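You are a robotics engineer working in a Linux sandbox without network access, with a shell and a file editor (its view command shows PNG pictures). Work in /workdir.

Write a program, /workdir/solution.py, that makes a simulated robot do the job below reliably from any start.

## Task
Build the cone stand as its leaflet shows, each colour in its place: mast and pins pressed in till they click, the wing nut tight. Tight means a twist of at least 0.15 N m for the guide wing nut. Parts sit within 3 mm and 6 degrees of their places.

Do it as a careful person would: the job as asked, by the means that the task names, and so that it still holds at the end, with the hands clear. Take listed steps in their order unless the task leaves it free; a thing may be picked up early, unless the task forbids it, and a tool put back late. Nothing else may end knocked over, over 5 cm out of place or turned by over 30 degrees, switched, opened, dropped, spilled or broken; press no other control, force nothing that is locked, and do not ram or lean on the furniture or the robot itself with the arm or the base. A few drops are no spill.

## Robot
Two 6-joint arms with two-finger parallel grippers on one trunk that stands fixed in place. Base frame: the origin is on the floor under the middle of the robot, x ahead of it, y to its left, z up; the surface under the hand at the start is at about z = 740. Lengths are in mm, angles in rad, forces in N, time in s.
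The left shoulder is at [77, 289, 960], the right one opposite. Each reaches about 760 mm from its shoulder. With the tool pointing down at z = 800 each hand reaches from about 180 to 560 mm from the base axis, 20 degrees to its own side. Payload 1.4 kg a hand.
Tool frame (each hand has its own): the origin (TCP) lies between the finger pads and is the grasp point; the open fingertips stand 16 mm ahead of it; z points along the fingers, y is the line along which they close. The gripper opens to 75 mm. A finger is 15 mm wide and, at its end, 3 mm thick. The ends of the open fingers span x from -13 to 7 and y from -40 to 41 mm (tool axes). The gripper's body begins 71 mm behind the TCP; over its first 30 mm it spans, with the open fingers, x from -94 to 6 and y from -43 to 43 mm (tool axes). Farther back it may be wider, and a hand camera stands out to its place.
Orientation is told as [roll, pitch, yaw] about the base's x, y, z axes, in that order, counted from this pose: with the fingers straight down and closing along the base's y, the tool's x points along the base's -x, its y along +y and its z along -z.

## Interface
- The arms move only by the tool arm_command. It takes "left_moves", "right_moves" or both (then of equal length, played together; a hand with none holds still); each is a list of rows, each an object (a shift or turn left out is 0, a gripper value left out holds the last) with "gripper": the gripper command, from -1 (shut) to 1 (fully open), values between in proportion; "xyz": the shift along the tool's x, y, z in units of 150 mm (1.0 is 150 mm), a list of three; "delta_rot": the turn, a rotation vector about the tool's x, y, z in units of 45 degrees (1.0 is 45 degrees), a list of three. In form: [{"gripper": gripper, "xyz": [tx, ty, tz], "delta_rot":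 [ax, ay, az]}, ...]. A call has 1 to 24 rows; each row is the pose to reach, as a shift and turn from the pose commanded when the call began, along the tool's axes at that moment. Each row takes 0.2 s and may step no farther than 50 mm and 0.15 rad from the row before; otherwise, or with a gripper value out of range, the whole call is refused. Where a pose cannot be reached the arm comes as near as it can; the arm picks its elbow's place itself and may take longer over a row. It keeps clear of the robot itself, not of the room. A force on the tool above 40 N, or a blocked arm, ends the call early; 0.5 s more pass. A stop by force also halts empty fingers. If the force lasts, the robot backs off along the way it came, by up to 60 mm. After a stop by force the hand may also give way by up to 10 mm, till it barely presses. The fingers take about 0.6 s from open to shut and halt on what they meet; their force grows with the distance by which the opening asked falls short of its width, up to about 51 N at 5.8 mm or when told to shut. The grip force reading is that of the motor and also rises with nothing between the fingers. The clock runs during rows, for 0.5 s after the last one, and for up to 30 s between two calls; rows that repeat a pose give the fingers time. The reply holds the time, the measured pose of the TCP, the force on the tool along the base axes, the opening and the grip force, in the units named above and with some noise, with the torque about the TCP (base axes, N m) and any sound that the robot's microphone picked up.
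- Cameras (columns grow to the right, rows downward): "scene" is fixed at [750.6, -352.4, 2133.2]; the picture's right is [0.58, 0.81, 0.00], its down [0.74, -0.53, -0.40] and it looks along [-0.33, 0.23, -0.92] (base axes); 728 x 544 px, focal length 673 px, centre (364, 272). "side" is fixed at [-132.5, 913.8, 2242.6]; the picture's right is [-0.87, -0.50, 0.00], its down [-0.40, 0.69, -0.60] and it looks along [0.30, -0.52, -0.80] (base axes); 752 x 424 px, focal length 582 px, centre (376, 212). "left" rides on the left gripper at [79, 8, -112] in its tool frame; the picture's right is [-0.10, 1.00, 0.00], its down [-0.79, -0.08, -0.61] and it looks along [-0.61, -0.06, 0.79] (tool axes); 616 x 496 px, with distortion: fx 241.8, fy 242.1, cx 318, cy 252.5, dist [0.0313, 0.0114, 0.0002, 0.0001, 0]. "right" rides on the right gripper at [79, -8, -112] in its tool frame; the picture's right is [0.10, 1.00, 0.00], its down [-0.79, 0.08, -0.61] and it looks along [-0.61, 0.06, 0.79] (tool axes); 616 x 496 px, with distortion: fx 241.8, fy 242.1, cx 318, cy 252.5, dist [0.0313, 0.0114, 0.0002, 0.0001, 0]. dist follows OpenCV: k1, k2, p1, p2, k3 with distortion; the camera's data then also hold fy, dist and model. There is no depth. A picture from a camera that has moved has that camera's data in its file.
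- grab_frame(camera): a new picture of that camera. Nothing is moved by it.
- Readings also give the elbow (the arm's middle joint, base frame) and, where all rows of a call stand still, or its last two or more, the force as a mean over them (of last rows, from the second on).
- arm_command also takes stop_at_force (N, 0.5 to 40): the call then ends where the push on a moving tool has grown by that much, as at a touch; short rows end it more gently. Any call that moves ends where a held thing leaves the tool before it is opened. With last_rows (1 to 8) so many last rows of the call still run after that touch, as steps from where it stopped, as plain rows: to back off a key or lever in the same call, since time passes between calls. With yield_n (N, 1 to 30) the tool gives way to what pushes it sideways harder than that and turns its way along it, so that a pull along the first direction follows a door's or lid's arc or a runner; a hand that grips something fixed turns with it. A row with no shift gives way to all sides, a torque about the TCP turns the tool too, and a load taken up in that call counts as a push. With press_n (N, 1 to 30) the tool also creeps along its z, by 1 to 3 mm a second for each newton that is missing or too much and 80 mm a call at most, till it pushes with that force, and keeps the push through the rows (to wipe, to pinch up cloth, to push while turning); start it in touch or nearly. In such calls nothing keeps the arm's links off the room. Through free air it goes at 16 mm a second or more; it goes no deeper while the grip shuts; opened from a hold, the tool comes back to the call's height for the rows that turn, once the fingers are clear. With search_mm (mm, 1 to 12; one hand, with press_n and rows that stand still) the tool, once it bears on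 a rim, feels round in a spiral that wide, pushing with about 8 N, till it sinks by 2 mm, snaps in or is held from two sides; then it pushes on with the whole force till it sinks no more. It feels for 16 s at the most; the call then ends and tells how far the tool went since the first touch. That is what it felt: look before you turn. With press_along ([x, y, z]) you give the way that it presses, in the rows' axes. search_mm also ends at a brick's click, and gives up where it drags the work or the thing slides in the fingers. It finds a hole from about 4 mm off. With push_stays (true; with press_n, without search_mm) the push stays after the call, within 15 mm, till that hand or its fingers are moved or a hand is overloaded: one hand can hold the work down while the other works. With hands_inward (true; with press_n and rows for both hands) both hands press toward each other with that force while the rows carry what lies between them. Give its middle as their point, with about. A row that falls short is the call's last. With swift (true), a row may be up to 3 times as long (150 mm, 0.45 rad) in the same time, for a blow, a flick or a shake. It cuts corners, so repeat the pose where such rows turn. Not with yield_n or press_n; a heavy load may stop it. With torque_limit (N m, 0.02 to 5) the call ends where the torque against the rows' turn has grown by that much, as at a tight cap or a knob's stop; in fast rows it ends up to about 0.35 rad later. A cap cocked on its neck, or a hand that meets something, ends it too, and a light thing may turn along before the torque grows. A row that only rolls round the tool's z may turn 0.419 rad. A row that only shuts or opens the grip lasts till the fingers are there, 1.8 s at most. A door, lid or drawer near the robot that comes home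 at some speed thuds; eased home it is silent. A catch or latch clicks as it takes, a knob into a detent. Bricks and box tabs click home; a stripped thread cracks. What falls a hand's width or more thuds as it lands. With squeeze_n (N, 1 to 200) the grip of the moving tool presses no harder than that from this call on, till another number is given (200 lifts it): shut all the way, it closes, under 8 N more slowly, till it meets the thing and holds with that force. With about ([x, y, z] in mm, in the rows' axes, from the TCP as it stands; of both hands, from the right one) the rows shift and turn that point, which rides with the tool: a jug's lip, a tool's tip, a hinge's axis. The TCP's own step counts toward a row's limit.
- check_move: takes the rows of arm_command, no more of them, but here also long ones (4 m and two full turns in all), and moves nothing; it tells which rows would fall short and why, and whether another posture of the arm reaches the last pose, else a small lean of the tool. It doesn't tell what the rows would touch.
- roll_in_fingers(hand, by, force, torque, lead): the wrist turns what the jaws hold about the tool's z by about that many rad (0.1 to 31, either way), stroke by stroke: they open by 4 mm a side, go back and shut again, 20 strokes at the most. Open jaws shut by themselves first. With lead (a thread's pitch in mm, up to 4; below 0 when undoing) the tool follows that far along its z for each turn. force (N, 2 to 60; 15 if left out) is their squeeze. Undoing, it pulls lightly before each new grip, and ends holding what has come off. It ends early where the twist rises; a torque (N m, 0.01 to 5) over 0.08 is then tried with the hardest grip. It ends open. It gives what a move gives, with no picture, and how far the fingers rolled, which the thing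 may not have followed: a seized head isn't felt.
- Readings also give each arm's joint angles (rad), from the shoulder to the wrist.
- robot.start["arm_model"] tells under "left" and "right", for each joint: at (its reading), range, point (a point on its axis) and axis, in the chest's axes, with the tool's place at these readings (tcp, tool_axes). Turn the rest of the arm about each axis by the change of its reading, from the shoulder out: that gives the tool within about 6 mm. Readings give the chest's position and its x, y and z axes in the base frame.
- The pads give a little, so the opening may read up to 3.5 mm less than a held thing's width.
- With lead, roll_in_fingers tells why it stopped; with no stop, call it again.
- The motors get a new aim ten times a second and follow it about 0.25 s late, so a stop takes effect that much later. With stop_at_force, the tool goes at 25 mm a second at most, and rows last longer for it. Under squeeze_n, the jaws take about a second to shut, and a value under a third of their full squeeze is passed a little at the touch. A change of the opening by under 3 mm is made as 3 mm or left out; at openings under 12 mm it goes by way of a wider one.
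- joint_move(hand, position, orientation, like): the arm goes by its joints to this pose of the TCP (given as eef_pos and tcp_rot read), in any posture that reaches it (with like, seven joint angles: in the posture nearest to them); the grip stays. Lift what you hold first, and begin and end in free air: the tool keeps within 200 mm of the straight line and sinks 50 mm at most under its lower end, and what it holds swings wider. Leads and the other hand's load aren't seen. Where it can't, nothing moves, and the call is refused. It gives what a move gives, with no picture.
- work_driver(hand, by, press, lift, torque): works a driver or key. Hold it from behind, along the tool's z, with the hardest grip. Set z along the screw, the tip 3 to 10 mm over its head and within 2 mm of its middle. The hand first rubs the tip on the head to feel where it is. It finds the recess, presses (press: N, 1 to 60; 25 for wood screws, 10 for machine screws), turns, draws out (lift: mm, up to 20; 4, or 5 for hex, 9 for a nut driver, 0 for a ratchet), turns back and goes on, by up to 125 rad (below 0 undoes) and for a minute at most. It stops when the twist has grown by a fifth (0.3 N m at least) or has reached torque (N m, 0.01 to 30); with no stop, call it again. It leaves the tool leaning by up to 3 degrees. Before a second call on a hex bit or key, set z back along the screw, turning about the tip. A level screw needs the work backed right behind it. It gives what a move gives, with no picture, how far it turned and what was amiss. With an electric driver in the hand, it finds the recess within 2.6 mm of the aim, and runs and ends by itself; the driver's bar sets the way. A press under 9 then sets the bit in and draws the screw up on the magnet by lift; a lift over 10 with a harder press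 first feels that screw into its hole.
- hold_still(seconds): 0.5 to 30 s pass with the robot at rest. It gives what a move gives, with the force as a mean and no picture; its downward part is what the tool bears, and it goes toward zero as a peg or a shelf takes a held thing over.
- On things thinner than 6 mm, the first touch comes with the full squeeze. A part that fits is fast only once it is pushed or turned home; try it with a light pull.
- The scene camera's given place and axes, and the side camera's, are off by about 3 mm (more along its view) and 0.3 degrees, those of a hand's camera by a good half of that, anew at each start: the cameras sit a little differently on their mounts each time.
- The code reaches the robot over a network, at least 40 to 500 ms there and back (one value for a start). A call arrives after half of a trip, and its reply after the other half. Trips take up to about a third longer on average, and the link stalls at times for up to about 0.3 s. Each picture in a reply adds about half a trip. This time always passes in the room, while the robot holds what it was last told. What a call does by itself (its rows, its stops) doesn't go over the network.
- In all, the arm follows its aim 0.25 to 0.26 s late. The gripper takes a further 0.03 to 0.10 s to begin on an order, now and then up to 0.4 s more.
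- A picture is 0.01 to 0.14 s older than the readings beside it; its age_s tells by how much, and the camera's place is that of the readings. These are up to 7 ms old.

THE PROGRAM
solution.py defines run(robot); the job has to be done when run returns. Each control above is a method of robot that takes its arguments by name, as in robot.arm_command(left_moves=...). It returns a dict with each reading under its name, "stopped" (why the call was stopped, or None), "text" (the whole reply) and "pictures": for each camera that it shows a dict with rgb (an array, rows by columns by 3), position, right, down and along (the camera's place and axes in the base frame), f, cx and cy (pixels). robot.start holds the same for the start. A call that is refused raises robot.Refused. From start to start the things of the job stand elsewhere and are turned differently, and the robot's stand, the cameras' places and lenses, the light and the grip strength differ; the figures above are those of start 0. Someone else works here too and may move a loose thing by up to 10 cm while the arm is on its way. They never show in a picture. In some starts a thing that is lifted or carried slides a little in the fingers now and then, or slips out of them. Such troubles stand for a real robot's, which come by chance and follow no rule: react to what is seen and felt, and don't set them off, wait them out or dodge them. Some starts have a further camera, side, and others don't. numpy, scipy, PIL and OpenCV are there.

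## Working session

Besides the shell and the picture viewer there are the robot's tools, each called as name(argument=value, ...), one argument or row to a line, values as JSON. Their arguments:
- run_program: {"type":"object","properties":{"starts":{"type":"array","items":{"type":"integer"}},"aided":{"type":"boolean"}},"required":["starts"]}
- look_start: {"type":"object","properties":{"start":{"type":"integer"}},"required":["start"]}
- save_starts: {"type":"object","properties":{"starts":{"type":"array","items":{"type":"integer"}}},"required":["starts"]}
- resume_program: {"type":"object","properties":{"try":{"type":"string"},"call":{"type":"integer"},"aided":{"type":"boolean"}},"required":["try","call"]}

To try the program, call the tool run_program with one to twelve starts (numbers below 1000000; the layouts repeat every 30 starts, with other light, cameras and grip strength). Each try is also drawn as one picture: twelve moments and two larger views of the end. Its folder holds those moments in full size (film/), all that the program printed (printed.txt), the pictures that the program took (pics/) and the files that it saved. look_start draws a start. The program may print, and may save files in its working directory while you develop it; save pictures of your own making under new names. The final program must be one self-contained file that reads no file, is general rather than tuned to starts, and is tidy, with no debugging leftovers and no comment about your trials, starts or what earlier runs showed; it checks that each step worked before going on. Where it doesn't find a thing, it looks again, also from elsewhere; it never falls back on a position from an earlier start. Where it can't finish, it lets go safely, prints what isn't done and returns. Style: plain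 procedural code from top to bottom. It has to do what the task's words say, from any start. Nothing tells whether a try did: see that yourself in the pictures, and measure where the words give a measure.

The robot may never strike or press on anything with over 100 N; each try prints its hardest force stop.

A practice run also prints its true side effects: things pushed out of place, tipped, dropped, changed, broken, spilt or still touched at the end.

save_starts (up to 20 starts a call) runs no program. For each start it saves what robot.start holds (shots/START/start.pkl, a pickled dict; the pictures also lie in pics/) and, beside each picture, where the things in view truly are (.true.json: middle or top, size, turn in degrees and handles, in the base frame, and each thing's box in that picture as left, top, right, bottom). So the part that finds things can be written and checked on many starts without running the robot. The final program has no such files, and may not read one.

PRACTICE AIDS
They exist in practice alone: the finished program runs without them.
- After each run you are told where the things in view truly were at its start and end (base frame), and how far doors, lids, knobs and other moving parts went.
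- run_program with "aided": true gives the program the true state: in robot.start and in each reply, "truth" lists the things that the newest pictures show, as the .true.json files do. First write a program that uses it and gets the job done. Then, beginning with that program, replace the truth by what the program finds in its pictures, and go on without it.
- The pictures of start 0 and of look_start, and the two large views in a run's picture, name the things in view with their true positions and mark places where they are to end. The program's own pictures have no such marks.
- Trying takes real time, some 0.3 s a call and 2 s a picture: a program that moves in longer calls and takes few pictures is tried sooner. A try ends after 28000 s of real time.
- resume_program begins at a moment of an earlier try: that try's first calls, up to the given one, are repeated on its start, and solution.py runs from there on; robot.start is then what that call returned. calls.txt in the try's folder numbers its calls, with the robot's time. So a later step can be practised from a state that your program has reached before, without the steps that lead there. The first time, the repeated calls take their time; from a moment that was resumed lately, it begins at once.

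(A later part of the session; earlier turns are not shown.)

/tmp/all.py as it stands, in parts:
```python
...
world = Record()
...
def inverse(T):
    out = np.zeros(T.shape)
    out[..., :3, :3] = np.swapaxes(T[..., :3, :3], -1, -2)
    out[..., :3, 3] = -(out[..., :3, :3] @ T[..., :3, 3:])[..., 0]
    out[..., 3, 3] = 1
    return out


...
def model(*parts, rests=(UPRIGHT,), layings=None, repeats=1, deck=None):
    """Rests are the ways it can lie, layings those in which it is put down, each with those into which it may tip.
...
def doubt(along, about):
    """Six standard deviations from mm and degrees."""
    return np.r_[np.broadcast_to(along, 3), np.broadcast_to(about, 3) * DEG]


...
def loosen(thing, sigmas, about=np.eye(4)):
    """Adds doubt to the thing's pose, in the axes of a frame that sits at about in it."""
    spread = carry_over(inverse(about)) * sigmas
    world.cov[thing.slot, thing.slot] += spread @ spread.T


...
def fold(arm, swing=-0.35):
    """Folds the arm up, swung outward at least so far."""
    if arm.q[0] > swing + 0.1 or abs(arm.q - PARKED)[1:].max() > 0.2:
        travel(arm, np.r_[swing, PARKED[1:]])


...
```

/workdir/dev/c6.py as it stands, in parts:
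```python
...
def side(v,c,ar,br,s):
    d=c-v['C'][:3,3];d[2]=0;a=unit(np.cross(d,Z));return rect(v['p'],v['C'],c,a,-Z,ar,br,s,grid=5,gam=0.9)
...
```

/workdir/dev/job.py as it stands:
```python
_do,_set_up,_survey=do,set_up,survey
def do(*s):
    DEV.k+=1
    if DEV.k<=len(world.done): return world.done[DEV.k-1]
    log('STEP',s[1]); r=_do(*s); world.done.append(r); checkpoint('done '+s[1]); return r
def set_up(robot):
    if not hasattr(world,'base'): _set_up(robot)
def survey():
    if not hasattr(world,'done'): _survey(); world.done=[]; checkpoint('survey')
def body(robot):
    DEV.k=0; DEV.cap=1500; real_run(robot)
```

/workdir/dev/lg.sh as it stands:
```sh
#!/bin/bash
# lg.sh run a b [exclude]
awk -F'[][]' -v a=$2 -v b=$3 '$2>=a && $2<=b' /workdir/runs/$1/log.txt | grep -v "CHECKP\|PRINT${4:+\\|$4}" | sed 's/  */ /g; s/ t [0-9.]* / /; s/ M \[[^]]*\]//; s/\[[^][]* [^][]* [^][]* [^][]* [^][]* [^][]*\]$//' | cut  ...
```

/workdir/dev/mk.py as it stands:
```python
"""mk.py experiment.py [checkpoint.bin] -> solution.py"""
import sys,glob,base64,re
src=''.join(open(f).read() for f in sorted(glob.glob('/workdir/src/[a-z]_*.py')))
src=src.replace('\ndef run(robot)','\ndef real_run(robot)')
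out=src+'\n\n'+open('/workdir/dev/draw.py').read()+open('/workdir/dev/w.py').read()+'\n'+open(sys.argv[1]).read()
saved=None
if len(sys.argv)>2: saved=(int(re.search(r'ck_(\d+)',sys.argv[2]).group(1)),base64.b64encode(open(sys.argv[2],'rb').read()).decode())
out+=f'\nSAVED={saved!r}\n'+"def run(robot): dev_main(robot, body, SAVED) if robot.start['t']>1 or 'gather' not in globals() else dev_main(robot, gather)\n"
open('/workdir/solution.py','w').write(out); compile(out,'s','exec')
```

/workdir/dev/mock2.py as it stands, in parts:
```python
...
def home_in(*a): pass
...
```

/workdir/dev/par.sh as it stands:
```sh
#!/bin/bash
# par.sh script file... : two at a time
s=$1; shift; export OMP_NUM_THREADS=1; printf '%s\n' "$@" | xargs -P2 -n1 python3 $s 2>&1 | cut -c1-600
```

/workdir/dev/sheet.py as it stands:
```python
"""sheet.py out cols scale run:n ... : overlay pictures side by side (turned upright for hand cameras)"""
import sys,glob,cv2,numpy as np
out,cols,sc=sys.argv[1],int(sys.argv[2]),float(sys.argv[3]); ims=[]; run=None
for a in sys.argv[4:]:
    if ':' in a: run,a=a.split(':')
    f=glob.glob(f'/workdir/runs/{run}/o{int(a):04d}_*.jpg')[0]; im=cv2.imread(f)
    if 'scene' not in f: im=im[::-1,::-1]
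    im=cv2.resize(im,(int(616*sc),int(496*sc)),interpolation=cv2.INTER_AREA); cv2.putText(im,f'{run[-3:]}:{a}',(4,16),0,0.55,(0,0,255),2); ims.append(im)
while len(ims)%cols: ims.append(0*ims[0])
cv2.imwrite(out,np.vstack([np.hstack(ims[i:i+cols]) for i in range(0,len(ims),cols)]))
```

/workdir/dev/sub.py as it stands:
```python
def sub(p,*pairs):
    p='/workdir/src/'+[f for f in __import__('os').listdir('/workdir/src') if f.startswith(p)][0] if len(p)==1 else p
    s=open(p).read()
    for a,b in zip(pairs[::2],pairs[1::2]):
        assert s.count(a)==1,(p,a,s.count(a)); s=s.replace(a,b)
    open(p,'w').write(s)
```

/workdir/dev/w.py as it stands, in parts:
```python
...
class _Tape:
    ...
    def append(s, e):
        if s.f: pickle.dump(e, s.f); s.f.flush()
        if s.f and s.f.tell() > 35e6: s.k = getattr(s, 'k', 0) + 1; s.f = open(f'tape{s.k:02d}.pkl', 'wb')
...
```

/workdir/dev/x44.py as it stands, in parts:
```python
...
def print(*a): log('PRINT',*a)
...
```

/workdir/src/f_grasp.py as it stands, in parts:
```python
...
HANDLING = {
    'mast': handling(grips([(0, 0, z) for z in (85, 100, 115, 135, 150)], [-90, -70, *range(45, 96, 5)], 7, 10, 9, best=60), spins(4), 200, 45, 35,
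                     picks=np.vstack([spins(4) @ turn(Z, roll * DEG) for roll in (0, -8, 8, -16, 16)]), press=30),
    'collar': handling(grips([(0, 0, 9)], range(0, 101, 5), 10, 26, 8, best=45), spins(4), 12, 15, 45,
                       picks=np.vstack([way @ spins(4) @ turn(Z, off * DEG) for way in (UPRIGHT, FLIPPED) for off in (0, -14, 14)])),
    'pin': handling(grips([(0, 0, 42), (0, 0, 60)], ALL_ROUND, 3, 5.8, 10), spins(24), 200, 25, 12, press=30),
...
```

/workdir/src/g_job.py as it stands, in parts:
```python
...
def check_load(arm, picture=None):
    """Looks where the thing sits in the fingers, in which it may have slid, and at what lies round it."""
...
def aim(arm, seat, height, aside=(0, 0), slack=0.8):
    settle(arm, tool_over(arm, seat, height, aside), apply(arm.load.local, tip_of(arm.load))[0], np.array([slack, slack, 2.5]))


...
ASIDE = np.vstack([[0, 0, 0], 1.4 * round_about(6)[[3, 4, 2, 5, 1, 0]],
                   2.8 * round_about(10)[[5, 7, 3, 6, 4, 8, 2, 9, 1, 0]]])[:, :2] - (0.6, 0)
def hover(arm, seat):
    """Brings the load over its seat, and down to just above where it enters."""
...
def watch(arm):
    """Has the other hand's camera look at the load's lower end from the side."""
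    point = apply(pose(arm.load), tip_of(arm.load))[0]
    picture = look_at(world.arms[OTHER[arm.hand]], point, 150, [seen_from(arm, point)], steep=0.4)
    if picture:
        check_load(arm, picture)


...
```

```bash
cd /workdir; W=170 dev/lg.sh 046_start31 41 64 | head -60; W=100 dev/lg.sh 046_start31 65 173 | grep "sink\|rel\|hand" | tr '\n' ' '; python3 dev/sheet.py /tmp/s.png 3 1 046_start31:45 046_start31:56 046_start31:113
```

```text
[41] r 16 [518.1, -92.5, 962.3] F [0.3, 0.4, 1.2] w 9.3 50.9
[42] fit right mast:0.86/58
[42] in hand [-0. -0.1 1.8] [ 0. -0.4 0. ] 
[42] rel [ 1.57 0.1 52.85] 
[42] off [2.14 0.13 9.86]
[43] r 4 [514.1, -95.2, 950.8] F [0.7, 0.3, 0.6] w 9.3 51.1
[43] off [-2.13 -1.69 -1.52]
[44] r 2 [515.7, -95.3, 951.9] F [-2.1, -1.2, -0.7] w 9.3 50.9
[44] off [-0.23 0.13 -0.51]
[45] fit right mast:0.87/58
[45] in hand [-0.1 -0.2 1.9] [ 0.1 -0.5 -0. ] 
[45] rel [-0.37 -0.04 42.5 ] 
[45] off [ 0.22 -0.04 3.5 ]
[46] r 2 [516.3, -93.9, 949.9] F [-0.6, 0.2, 0.3] w 9.3 51.4
[46] off [0.81 2.48 1.71]
[47] r 2 [517.6, -97.0, 948.7] F [-0.1, 0.8, 1.1] w 9.3 51.4
[47] off [ 1.65 -0.22 0.58]
[48] r 2 [515.5, -93.8, 949.0] F [1.3, -0.2, 0.3] w 9.3 51.1
[48] off [0.96 0.23 0.8 ]
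[49] r 2 [513.7, -95.3, 945.5] F [0.6, 0.7, -0.2] w 9.3 51.4
[50] r 3 [516.1, -93.5, 944.0] F [0.4, -0.2, 2.0] w 9.3 51.3
[51] r 8 [515.0, -93.2, 941.5] F [0.0, 1.0, 6.8] w 9.3 50.9
[52] r 8 [516.3, -93.5, 944.0] F [0.2, -0.2, 0.2] w 9.3 51.2
[52] sink [ 0.48 2.79 34.12]
[53] r 3 [514.1, -94.5, 945.0] F [-0.2, -0.9, -3.6] w 9.3 51.3
[54] l 13 [444.7, 265.0, 1079.8] F [0.1, 0.2, 2.8] w 75.0 0.1
[55] l 13 [441.9, -27.6, 829.4] F [0.3, 0.0, 1.3] w 75.0 0.2
[56] load 0.36 [ 0. -0. 0.] [0. 0. 0.]
[56] home mast 0.60 gain 0.27 
[56] fit left mast:0.82/107
[56] in hand [ 1.3 -0.2 2.6] [-0.1 -5.5 -1.5] 
[56] rel [10.58 -1.35 34.93] 
[56] off [11.2 -1.15 0.04]
[57] r 4 [515.2, -95.8, 944.7] F [-3.0, -0.7, -0.7] w 9.3 50.8
[57] off [-0.23 0.39 -0.97]
[58] r 3 [517.9, -95.9, 945.2] F [-1.4, 0.1, 0.4] w 9.3 51.1
[59] r 8 [516.1, -95.2, 942.5] F [0.7, 0.7, 6.3] w 9.3 51.2
[60] r 8 [517.8, -95.9, 945.2] F [-1.5, 0.2, -1.1] w 9.3 51.1
[60] sink [ 1.62 1.49 34.02]
[61] r 3 [515.3, -96.6, 946.6] F [-1.0, 0.6, -3.3] w 9.3 51.2
[61] off [0.2 0.4 0. ]
[62] r 3 [514.4, -94.5, 945.1] F [4.1, 2.1, 1.5] w 9.3 51.2
[63] r 8 [513.7, -94.9, 942.6] F [2.1, 1.4, 5.5] w 9.3 50.5
[64] r 8 [514.8, -95.1, 945.0] F [1.7, 1.1, 0.2] w 9.3 50.5
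[64] sink [-0.85 0.28 33.44]
[72] sink [-0.47 -1.22 33.38] [80] sink [-0.07 1.92 33.63] [88] sink [-0.68 -0.4 33.38] [91] sink [ 1.9 0.99 33.21] [99] sink [ 0.52 0.99 33.42] [107] sink [ 0.61 1.04 33.4 ] [110] sink [ 3.63 2.37 33.43] [113] in hand [ 1.1 -0.2 2.7] [-0.1 -5.3 -1.5]  [113] rel [ 2.07 1.81 35.89]  [120] sink [-4.17 -2.18 33.68] [123] sink [ 0.35 0.71 33.57] [131] sink [-1.55 -2.27 33.58] [139] sink [-0.92 3.51 33.42] [146] sink [-5.93 -4.02 33.57] [152] sink [-2.26 1.73 33.52] [159] sink [-1.16 -3.4 33.33] [162] sink [-12.66 -4.47 16.09] [163] sink [-5.09 -3.56 8.18] [164] sink [-3.97 -3.78 3.1 ] 
```

View /tmp/s.png

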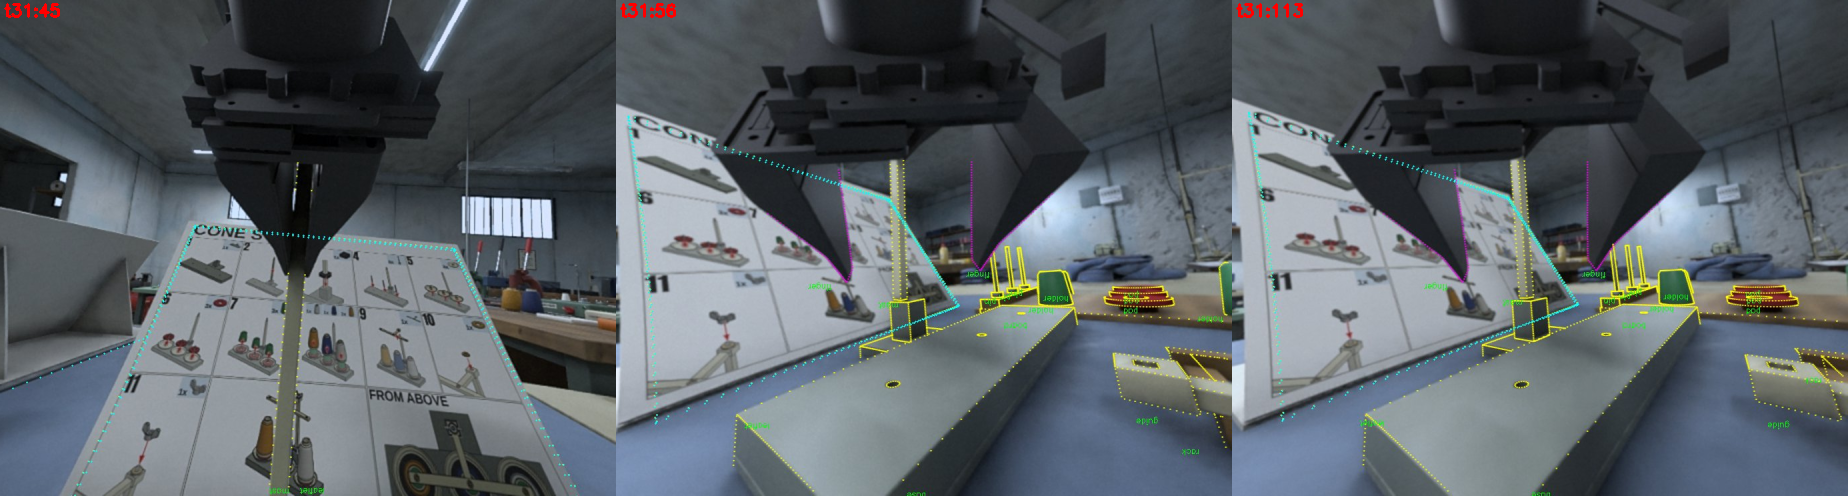

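```bash
cd /workdir; cat > /tmp/z.py <<'EOF'
import sys,cv2,glob,numpy as np
ims=[]
for a in sys.argv[2:]:
    r,n,box=a.split(':'); x0,y0,x1,y1=map(int,box.split(','))
    f=glob.glob(f'/workdir/runs/{r}/o{int(n):04d}_*.jpg')[0]
    ims.append(cv2.resize(cv2.imread(f)[y0:y1,x0:x1],None,fx=float(sys.argv[1]),fy=float(sys.argv[1]),interpolation=cv2.INTER_CUBIC))
cv2.imwrite('/tmp/s.png',np.hstack(ims))
EOF
cp /tmp/z.py dev/z.py; python3 -c "
import cv2,glob;print(cv2.imread(glob.glob('/workdir/runs/046_start31/o0056*')[0]).shape)"; cat dev/crop.py | head -30; sed -n '/^def aim_roughly/,/^def floor_under/p' src/c_vision.py
```

```text
(744, 924, 3)
"""crop.py run out cols size scale n[:x,y,z] ... : raw pictures of these calls, cropped round a base-frame point (default: the TCP), upright"""
import sys,pickle,cv2,numpy as np
sys.path.insert(0,'/workdir/dev'); from mont import mont
run,out,cols,size,sc=sys.argv[1],sys.argv[2],int(sys.argv[3]),int(sys.argv[4]),float(sys.argv[5])
start,saved,tape=__import__('tape').read_tape(run); first=saved[0] if saved else 0; ims=[]; P=None
for a in sys.argv[6:]:
    n,*p=a.split(':'); n=int(n)
    if p: P=np.array(p[0].split(','),float) if p[0] else None
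    while tape[n-1-first][0]!='grab_frame': n+=1
    (name,d),=tape[n-1-first][2]['pictures'].items(); im=cv2.imdecode(d['rgb'],1)[...,::-1]
    if P is None: c=(d['cx'],d['cy']+5)
    else:
        v=np.array([d['right'],d['down'],d['along']])@(P-d['position']); c=(d['cx']+d['f']*v[0]/v[2],d['cy']+d['f']*v[1]/v[2])
    im=cv2.getRectSubPix(np.ascontiguousarray(im),(size,size),(float(c[0]),float(c[1])))
    if d['down'][2]>0: im=im[::-1,::-1]
    im=cv2.resize(im,None,fx=sc,fy=sc,interpolation=cv2.INTER_CUBIC); cv2.putText(im,f'{n} {name}',(3,14),0,0.5,(0,255,255),1); ims.append(im)
cv2.imwrite(out,mont(ims,cols))
def aim_roughly(picture):
    """Finds the pose of a camera that may be off by many pixels."""
    rows = sway(picture.camera)
    spread = root(rows @ world.cov @ rows.T)
    angle = np.linalg.norm(spread[3:5]) + np.linalg.norm(spread[:2]) / 400
    if angle * picture.lens.f[0] < 5:
        return
    mark_taken(picture, ())
    marks = [(thing, inverse(picture.pose) @ pose(thing)) for thing in known()
             if thing.kind not in ('table', 'pin', 'washer', 'nut') and thing.model.paint]

    def score(steps, scale):
        cameras = picture.pose @ inverse(step_pose(steps))
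        return sum(match([picture], thing.model, cameras @ view, 0.6 * scale * angle * np.linalg.norm(view[:3, 3]))
                   for thing, view in marks)

    nudge(rows, climb(score, spread, rounds=7, count=200)[0])
    picture.pose = pose(picture.camera)


def home_in(thing, pictures, sigmas, about=np.eye(4)):
    """If the thing matches the pictures clearly better close by, moves it there and loosens its pose. Returns the best match."""
    start = pose(thing) @ about
    for picture in pictures:
        mark_taken(picture, ())
    reach = np.linalg.norm(sigmas[:3]) + 0.5 * np.linalg.norm(sigmas[3:]) * thing.model.radius

    def score(steps, scale):
        return (match(pictures, thing.model, start @ step_pose(steps) @ inverse(about), 0.4 * reach * scale)
                - 0.004 * np.sum(np.square(steps / (sigmas + 1e-9)), 1))

    step, best = climb(score, np.diag(sigmas), rounds=8)
    gain = best - score(np.zeros((1, 6)), 0.06)[0]
    log('  home', thing.kind, '%.2f gain %.2f' % (best, gain), step / doubt(1, 1))
    if gain > 0.08:
        thing.local = thing.local @ about @ step_pose(step) @ inverse(about)
        loosen(thing, 0.6 * sigmas, about)
    return best


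def edge_peaks(picture, pixels, normals, reach):
    """Offsets and strengths of the three clearest edges along each normal."""
    steps = np.arange(-2 * reach - 4, 2 * reach + 5) * 0.5
    profile = 0
    for aside in (-1, 0, 1):
        at = (pixels[:, None] + steps[:, None] * normals[:, None] + aside * normals[:, None, ::-1] * (-1, 1)).astype(np.float32)
        profile = profile + cv2.remap(picture.rgb, at[..., 0], at[..., 1], cv2.INTER_CUBIC, borderMode=cv2.BORDER_REPLICATE) / 3
    taps = np.arange(-3, 4) * 0.5
    kernel = taps * np.exp(-taps ** 2 / 0.845)
    slope = np.linalg.norm(cv2.filter2D(profile, -1, (kernel / (kernel @ taps))[None].astype(np.float32)), axis=2)[:, 3:-3]
    before, here, after = slope[:, :-2], slope[:, 1:-1], slope[:, 2:]
    peaks = np.where((here > before) & (here >= after), here, 0)
    offsets = steps[4:-4] + 0.25 * (before - after) / np.minimum(before - 2 * here + after, -1e-6)
    order = np.argsort(-peaks, 1)[:, :3]
    return np.take_along_axis(offsets, order, 1), np.take_along_axis(peaks, order, 1)


def trace(sight):
    """Pixels, normals and weights of a sight's samples, and how they move with the thing's pose."""
    view = sight.view @ step_pose(sight.step)
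    points = sight.samples[:, :3]
    seen = apply(view, points)
    pixels = project(sight.picture, seen)
    along = project(sight.picture, apply(view, points + sight.samples[:, 3:])) - pixels
    normals = unit(along[:, ::-1] * (1, -1))
    moves = np.stack([np.sum((project(sight.picture, seen + 0.01 * axis) - pixels) * normals, 1) / 0.01
                      for axis in view[:3, :3].T], 1)
    sight.pixels, sight.normals, sight.weights = pixels, normals, np.minimum(np.linalg.norm(along, axis=1) / 2, 1)
    sight.moves = np.hstack([moves, np.cross(points, moves)])


def sights_of(picture, things):
    """The edges that the picture should show, thing by thing."""
    eye = picture.pose[:3, 3]
    marks = [(thing, pose(thing), sway(thing), np.eye(4)) for thing in things]
    arm = world.arms.get(picture.name)
    if arm and not arm.load and arm.opening > 20:
        marks += [(tip, pose(arm.tool), sway(arm.tool), tip.local) for tip in arm.fingers]
    sights = []
    for thing, T, rows, inner in marks:
        view = inverse(picture.pose) @ T
        samples, facing = outline(thing.model, inverse(view @ inner)[:3, 3])
        samples = np.hstack([apply(inner, samples[:, :3]), samples[:, 3:] @ inner[:3, :3].T])
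        if thing.kind != 'finger':
            seen = apply(view, samples[:, :3])
            facing &= in_sight(picture, seen, project(picture, seen)) & (abs(apply(T, samples[:, :3])[:, Z] - TABLE + 14) > 15.3)
        if facing.sum() >= 8:
            sights.append(Record(picture=picture, thing=thing, view=view, samples=samples[facing], step=np.zeros(6),
                                 rows=rows - carry_over(view) @ sway(picture.camera), points=apply(T, samples[facing, :3])))
    if not sights:
        return []
    points = np.vstack([sight.points for sight in sights])
    covered = np.any([hidden_by(thing, eye, points, 0.4) for thing in known()], 0)
    for sight, lost in zip(sights, np.split(covered, np.cumsum([len(sight.points) for sight in sights]))):
        sight.samples = sight.samples[~lost]
    return [sight for sight in sights if len(sight.samples) >= 8]


def sight_floor(sight):
    """The doubt that stays however many samples agree, since light and blur shift whole edges."""
    centre = sight.samples[:, :3].mean(0)
    ray = centre - inverse(sight.view)[:3, 3]
    distance = np.linalg.norm(ray)
    spread = sight.pixels - sight.pixels.mean(0)
    size, width = np.sqrt(np.mean(spread ** 2)) + 1, np.mean(abs(np.sum(spread * sight.normals, 1))) + 1
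    axes = shift(*centre)
    axes[:3, :3] = np.linalg.svd(ray[None])[2][::-1].T
    axes[:3, X] *= np.linalg.det(axes[:3, :3])
    across = distance / sight.picture.lens.f[0]
    floor = carry_over(inverse(axes)) * 0.2 * np.array([across, across, distance / width, 2 / size, 2 / size, 0.7 / size])
    return floor @ floor.T


def fit(pictures, things=None, trial=False):
    """Fits the filter to pictures of one moment, unless it is a trial. Returns for each thing how well and how much it was seen."""
    things = known() if things is None else things
    sights = [sight for picture in pictures for sight in sights_of(picture, [t for t in things if t.kind not in ROUGH])]
    if not sights:
        return {}
    rows = np.vstack([sight.rows for sight in sights])
    prior = rows @ world.cov @ rows.T
    for i, sight in enumerate(sights):
        sight.block = slice(6 * i, 6 * i + 6)
        trace(sight)
        prior[sight.block, sight.block] += sight_floor(sight)
        sight.spread = np.sqrt(np.sum(sight.moves @ prior[sight.block, sight.block] * sight.moves, 1)).clip(0.5, 5)
        sight.trusted = True
    scales = [scale for scale in (1, 0.6, 0.35, 0.2) if scale * max(sight.spread.max() for sight in sights) > 0.8] + [0, 0]
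    for last, scale in enumerate(scales, 1 - len(scales)):
        for sight in sights:
            trace(sight)
            sight.kernel = np.maximum(scale * sight.spread, 0.55)[:, None]
            offsets, strengths = edge_peaks(sight.picture, sight.pixels, sight.normals, int(2 * sight.kernel.max() + 1.5))
            sight.offsets = offsets + (sight.moves @ sight.step)[:, None]
            sight.merits = np.clip((strengths - 3) / 10, 0, 1) * strengths / np.maximum(strengths[:, :1], 1e-6)
        for _ in range(3):
            certainty, pull = np.zeros(prior.shape), np.zeros(len(prior))
            for sight in sights:
                odds = sight.merits * np.exp(-0.5 * ((sight.offsets - (sight.moves @ sight.step)[:, None]) / sight.kernel) ** 2)
                odds /= odds.sum(1, keepdims=True) + 0.1
                sight.quality = odds.sum(1) @ sight.weights / (sight.weights.sum() + 1e-6)
                sight.trusted &= last < 0 or sight.quality > 0.33
                weights = sight.trusted * 0.3 * sight.weights / sight.kernel[:, 0] ** 2
                certainty[sight.block, sight.block] = sight.moves.T @ (sight.moves * (weights * odds.sum(1))[:, None])
                pull[sight.block] = sight.moves.T @ (weights * np.sum(odds * sight.offsets, 1))
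            system = np.eye(len(prior)) + certainty @ prior
            lever = np.linalg.solve(system, pull)
            for sight in sights:
                sight.step = prior[sight.block] @ lever
    if not trial:
        gain = world.cov @ rows.T
        correct(gain @ lever)
        world.cov -= gain @ np.linalg.solve(system, certainty) @ gain.T
        world.cov = (world.cov + world.cov.T) / 2
    verdicts = {}
    for picture in pictures:
        picture.pose, picture.sights = pose(picture.camera), [sight for sight in sights if sight.picture is picture]
    for sight in sights:
        good, amount = verdicts.get(sight.thing, (0, 0))
        verdicts[sight.thing] = (good + sight.quality * sight.weights.sum(), amount + sight.weights.sum())
    return {thing: (good / (amount + 1e-6), amount) for thing, (good, amount) in verdicts.items()}


ROUGH = ('table', 'leaflet', 'neighbours', 'trunk')


# ---------------------------------------------------------------- searching

def floor_under(points, without=None):
```

```bash
cd /workdir; python3 dev/z.py 3 046_start31:56:340,220,520,530 046_start31:113:340,220,520,530 046_start1:54:340,220,520,530
```

```text
(no output)
```

View /tmp/s.png

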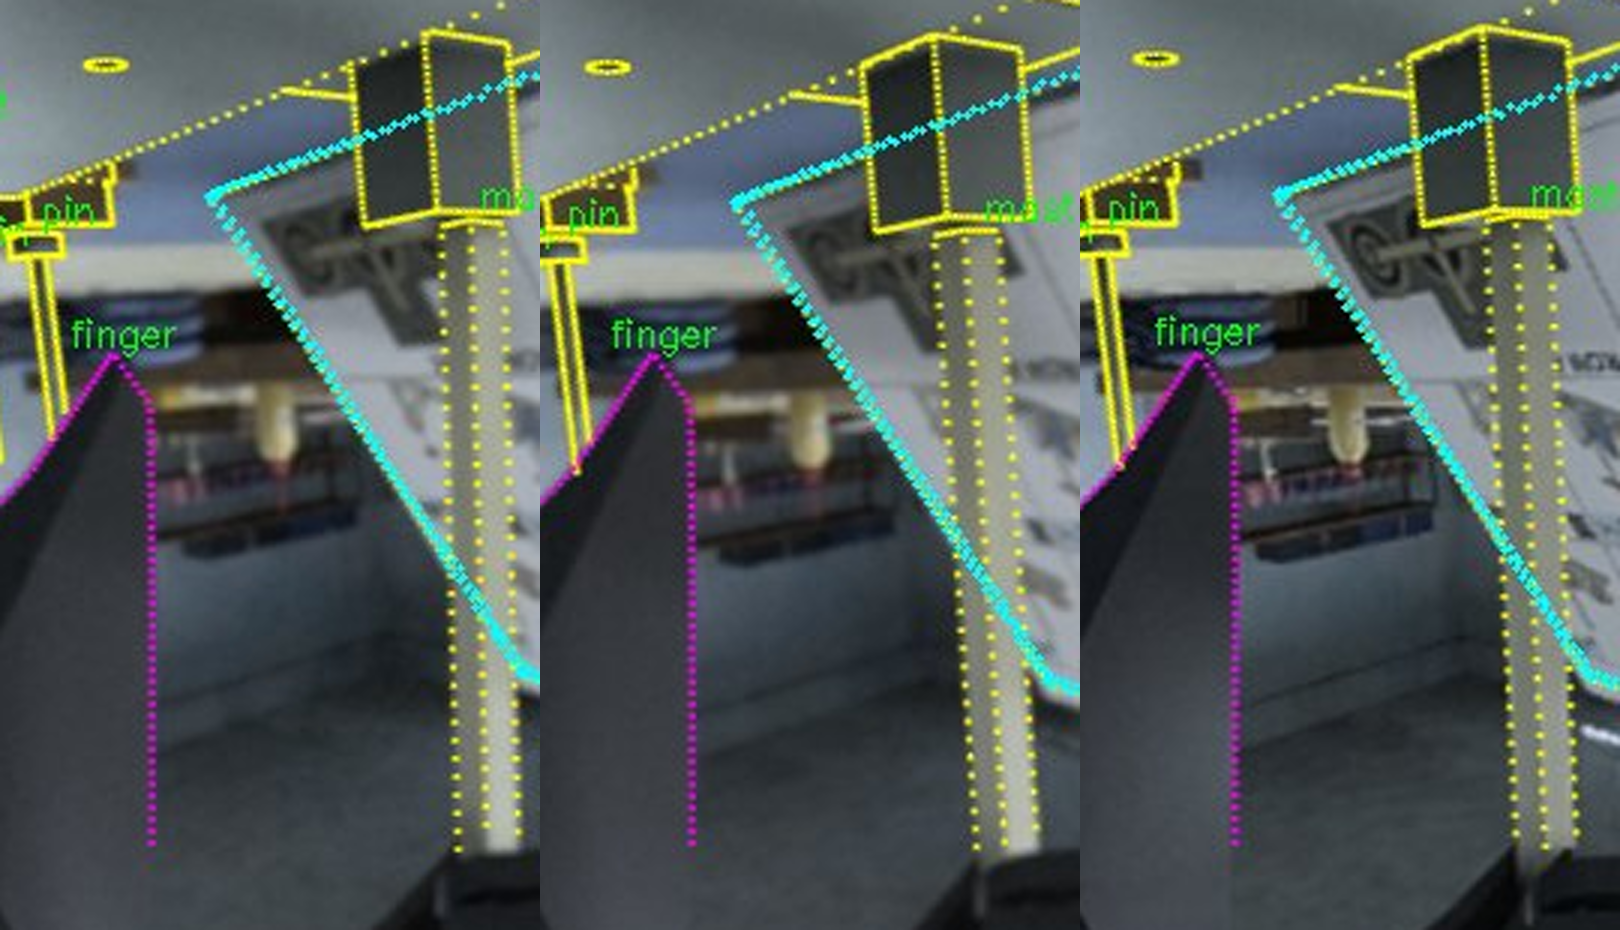

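```bash
cd /workdir; cat > /tmp/e7.py <<'EOF'
import sys; sys.path.insert(0,'/workdir/dev')
from sub import sub
sub('g',
'''        home_in(thing, [picture], doubt((3, 0.3, 3), (1, 5, 2)), gripped)''',
'''        rocking = min(1, 20 / thing.model.radius)
        home_in(thing, [picture], doubt((3, 0.3, 3), (rocking, 5, 2 * rocking)), gripped)''',
'''    if picture:
        check_load(arm, picture)
''','''    if picture:
        check_load(arm)
        check_load(arm, picture)
''',
'''        if count in (0, 7):''','''        if count in (0, 3, 7, 12):''',
'''    loosen(arm.load, doubt((1, 0, 0.5), (0, 1.5, 0)), inverse(arm.nominal))
    check_load(arm)
    watch(arm)
''','''    loosen(arm.load, doubt((1, 0, 0.5), (0, 1.5, 0)), inverse(arm.nominal))
    watch(arm)
''',
'''    hover(arm, seat)
    clicks = world.clicks
''','''    hover(arm, seat)
    if seat.kind == 'mast':
        watch(arm)
        aim(arm, seat, HANDLING['mast'].entry + 4, ASIDE[0])
    clicks = world.clicks
''')
sub('g','''    """Has the other hand's camera look at the load's lower end from the side."""
    point =''','''    """Looks at the load with the hand's own camera, and then at its lower end from the side with that of the other hand."""
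    check_load(arm)
    point =''','''        check_load(arm)
        check_load(arm, picture)
''','''        check_load(arm, picture)
''','''    fold(arm)
    check_load(arm)
    watch(arm)
''','''    fold(arm)
    watch(arm)
''')
EOF
python3 /tmp/e7.py; python3 dev/mk.py dev/job.py; dev/par.sh dev/mock2.py /workdir/runs/045_start1/ck_0020.bin
```

```text
045_start1 cpu 23 robot 983 mas:r6/1.2 col:r10/2.9 gap-3 gap-8 gap-9 strokes19
```

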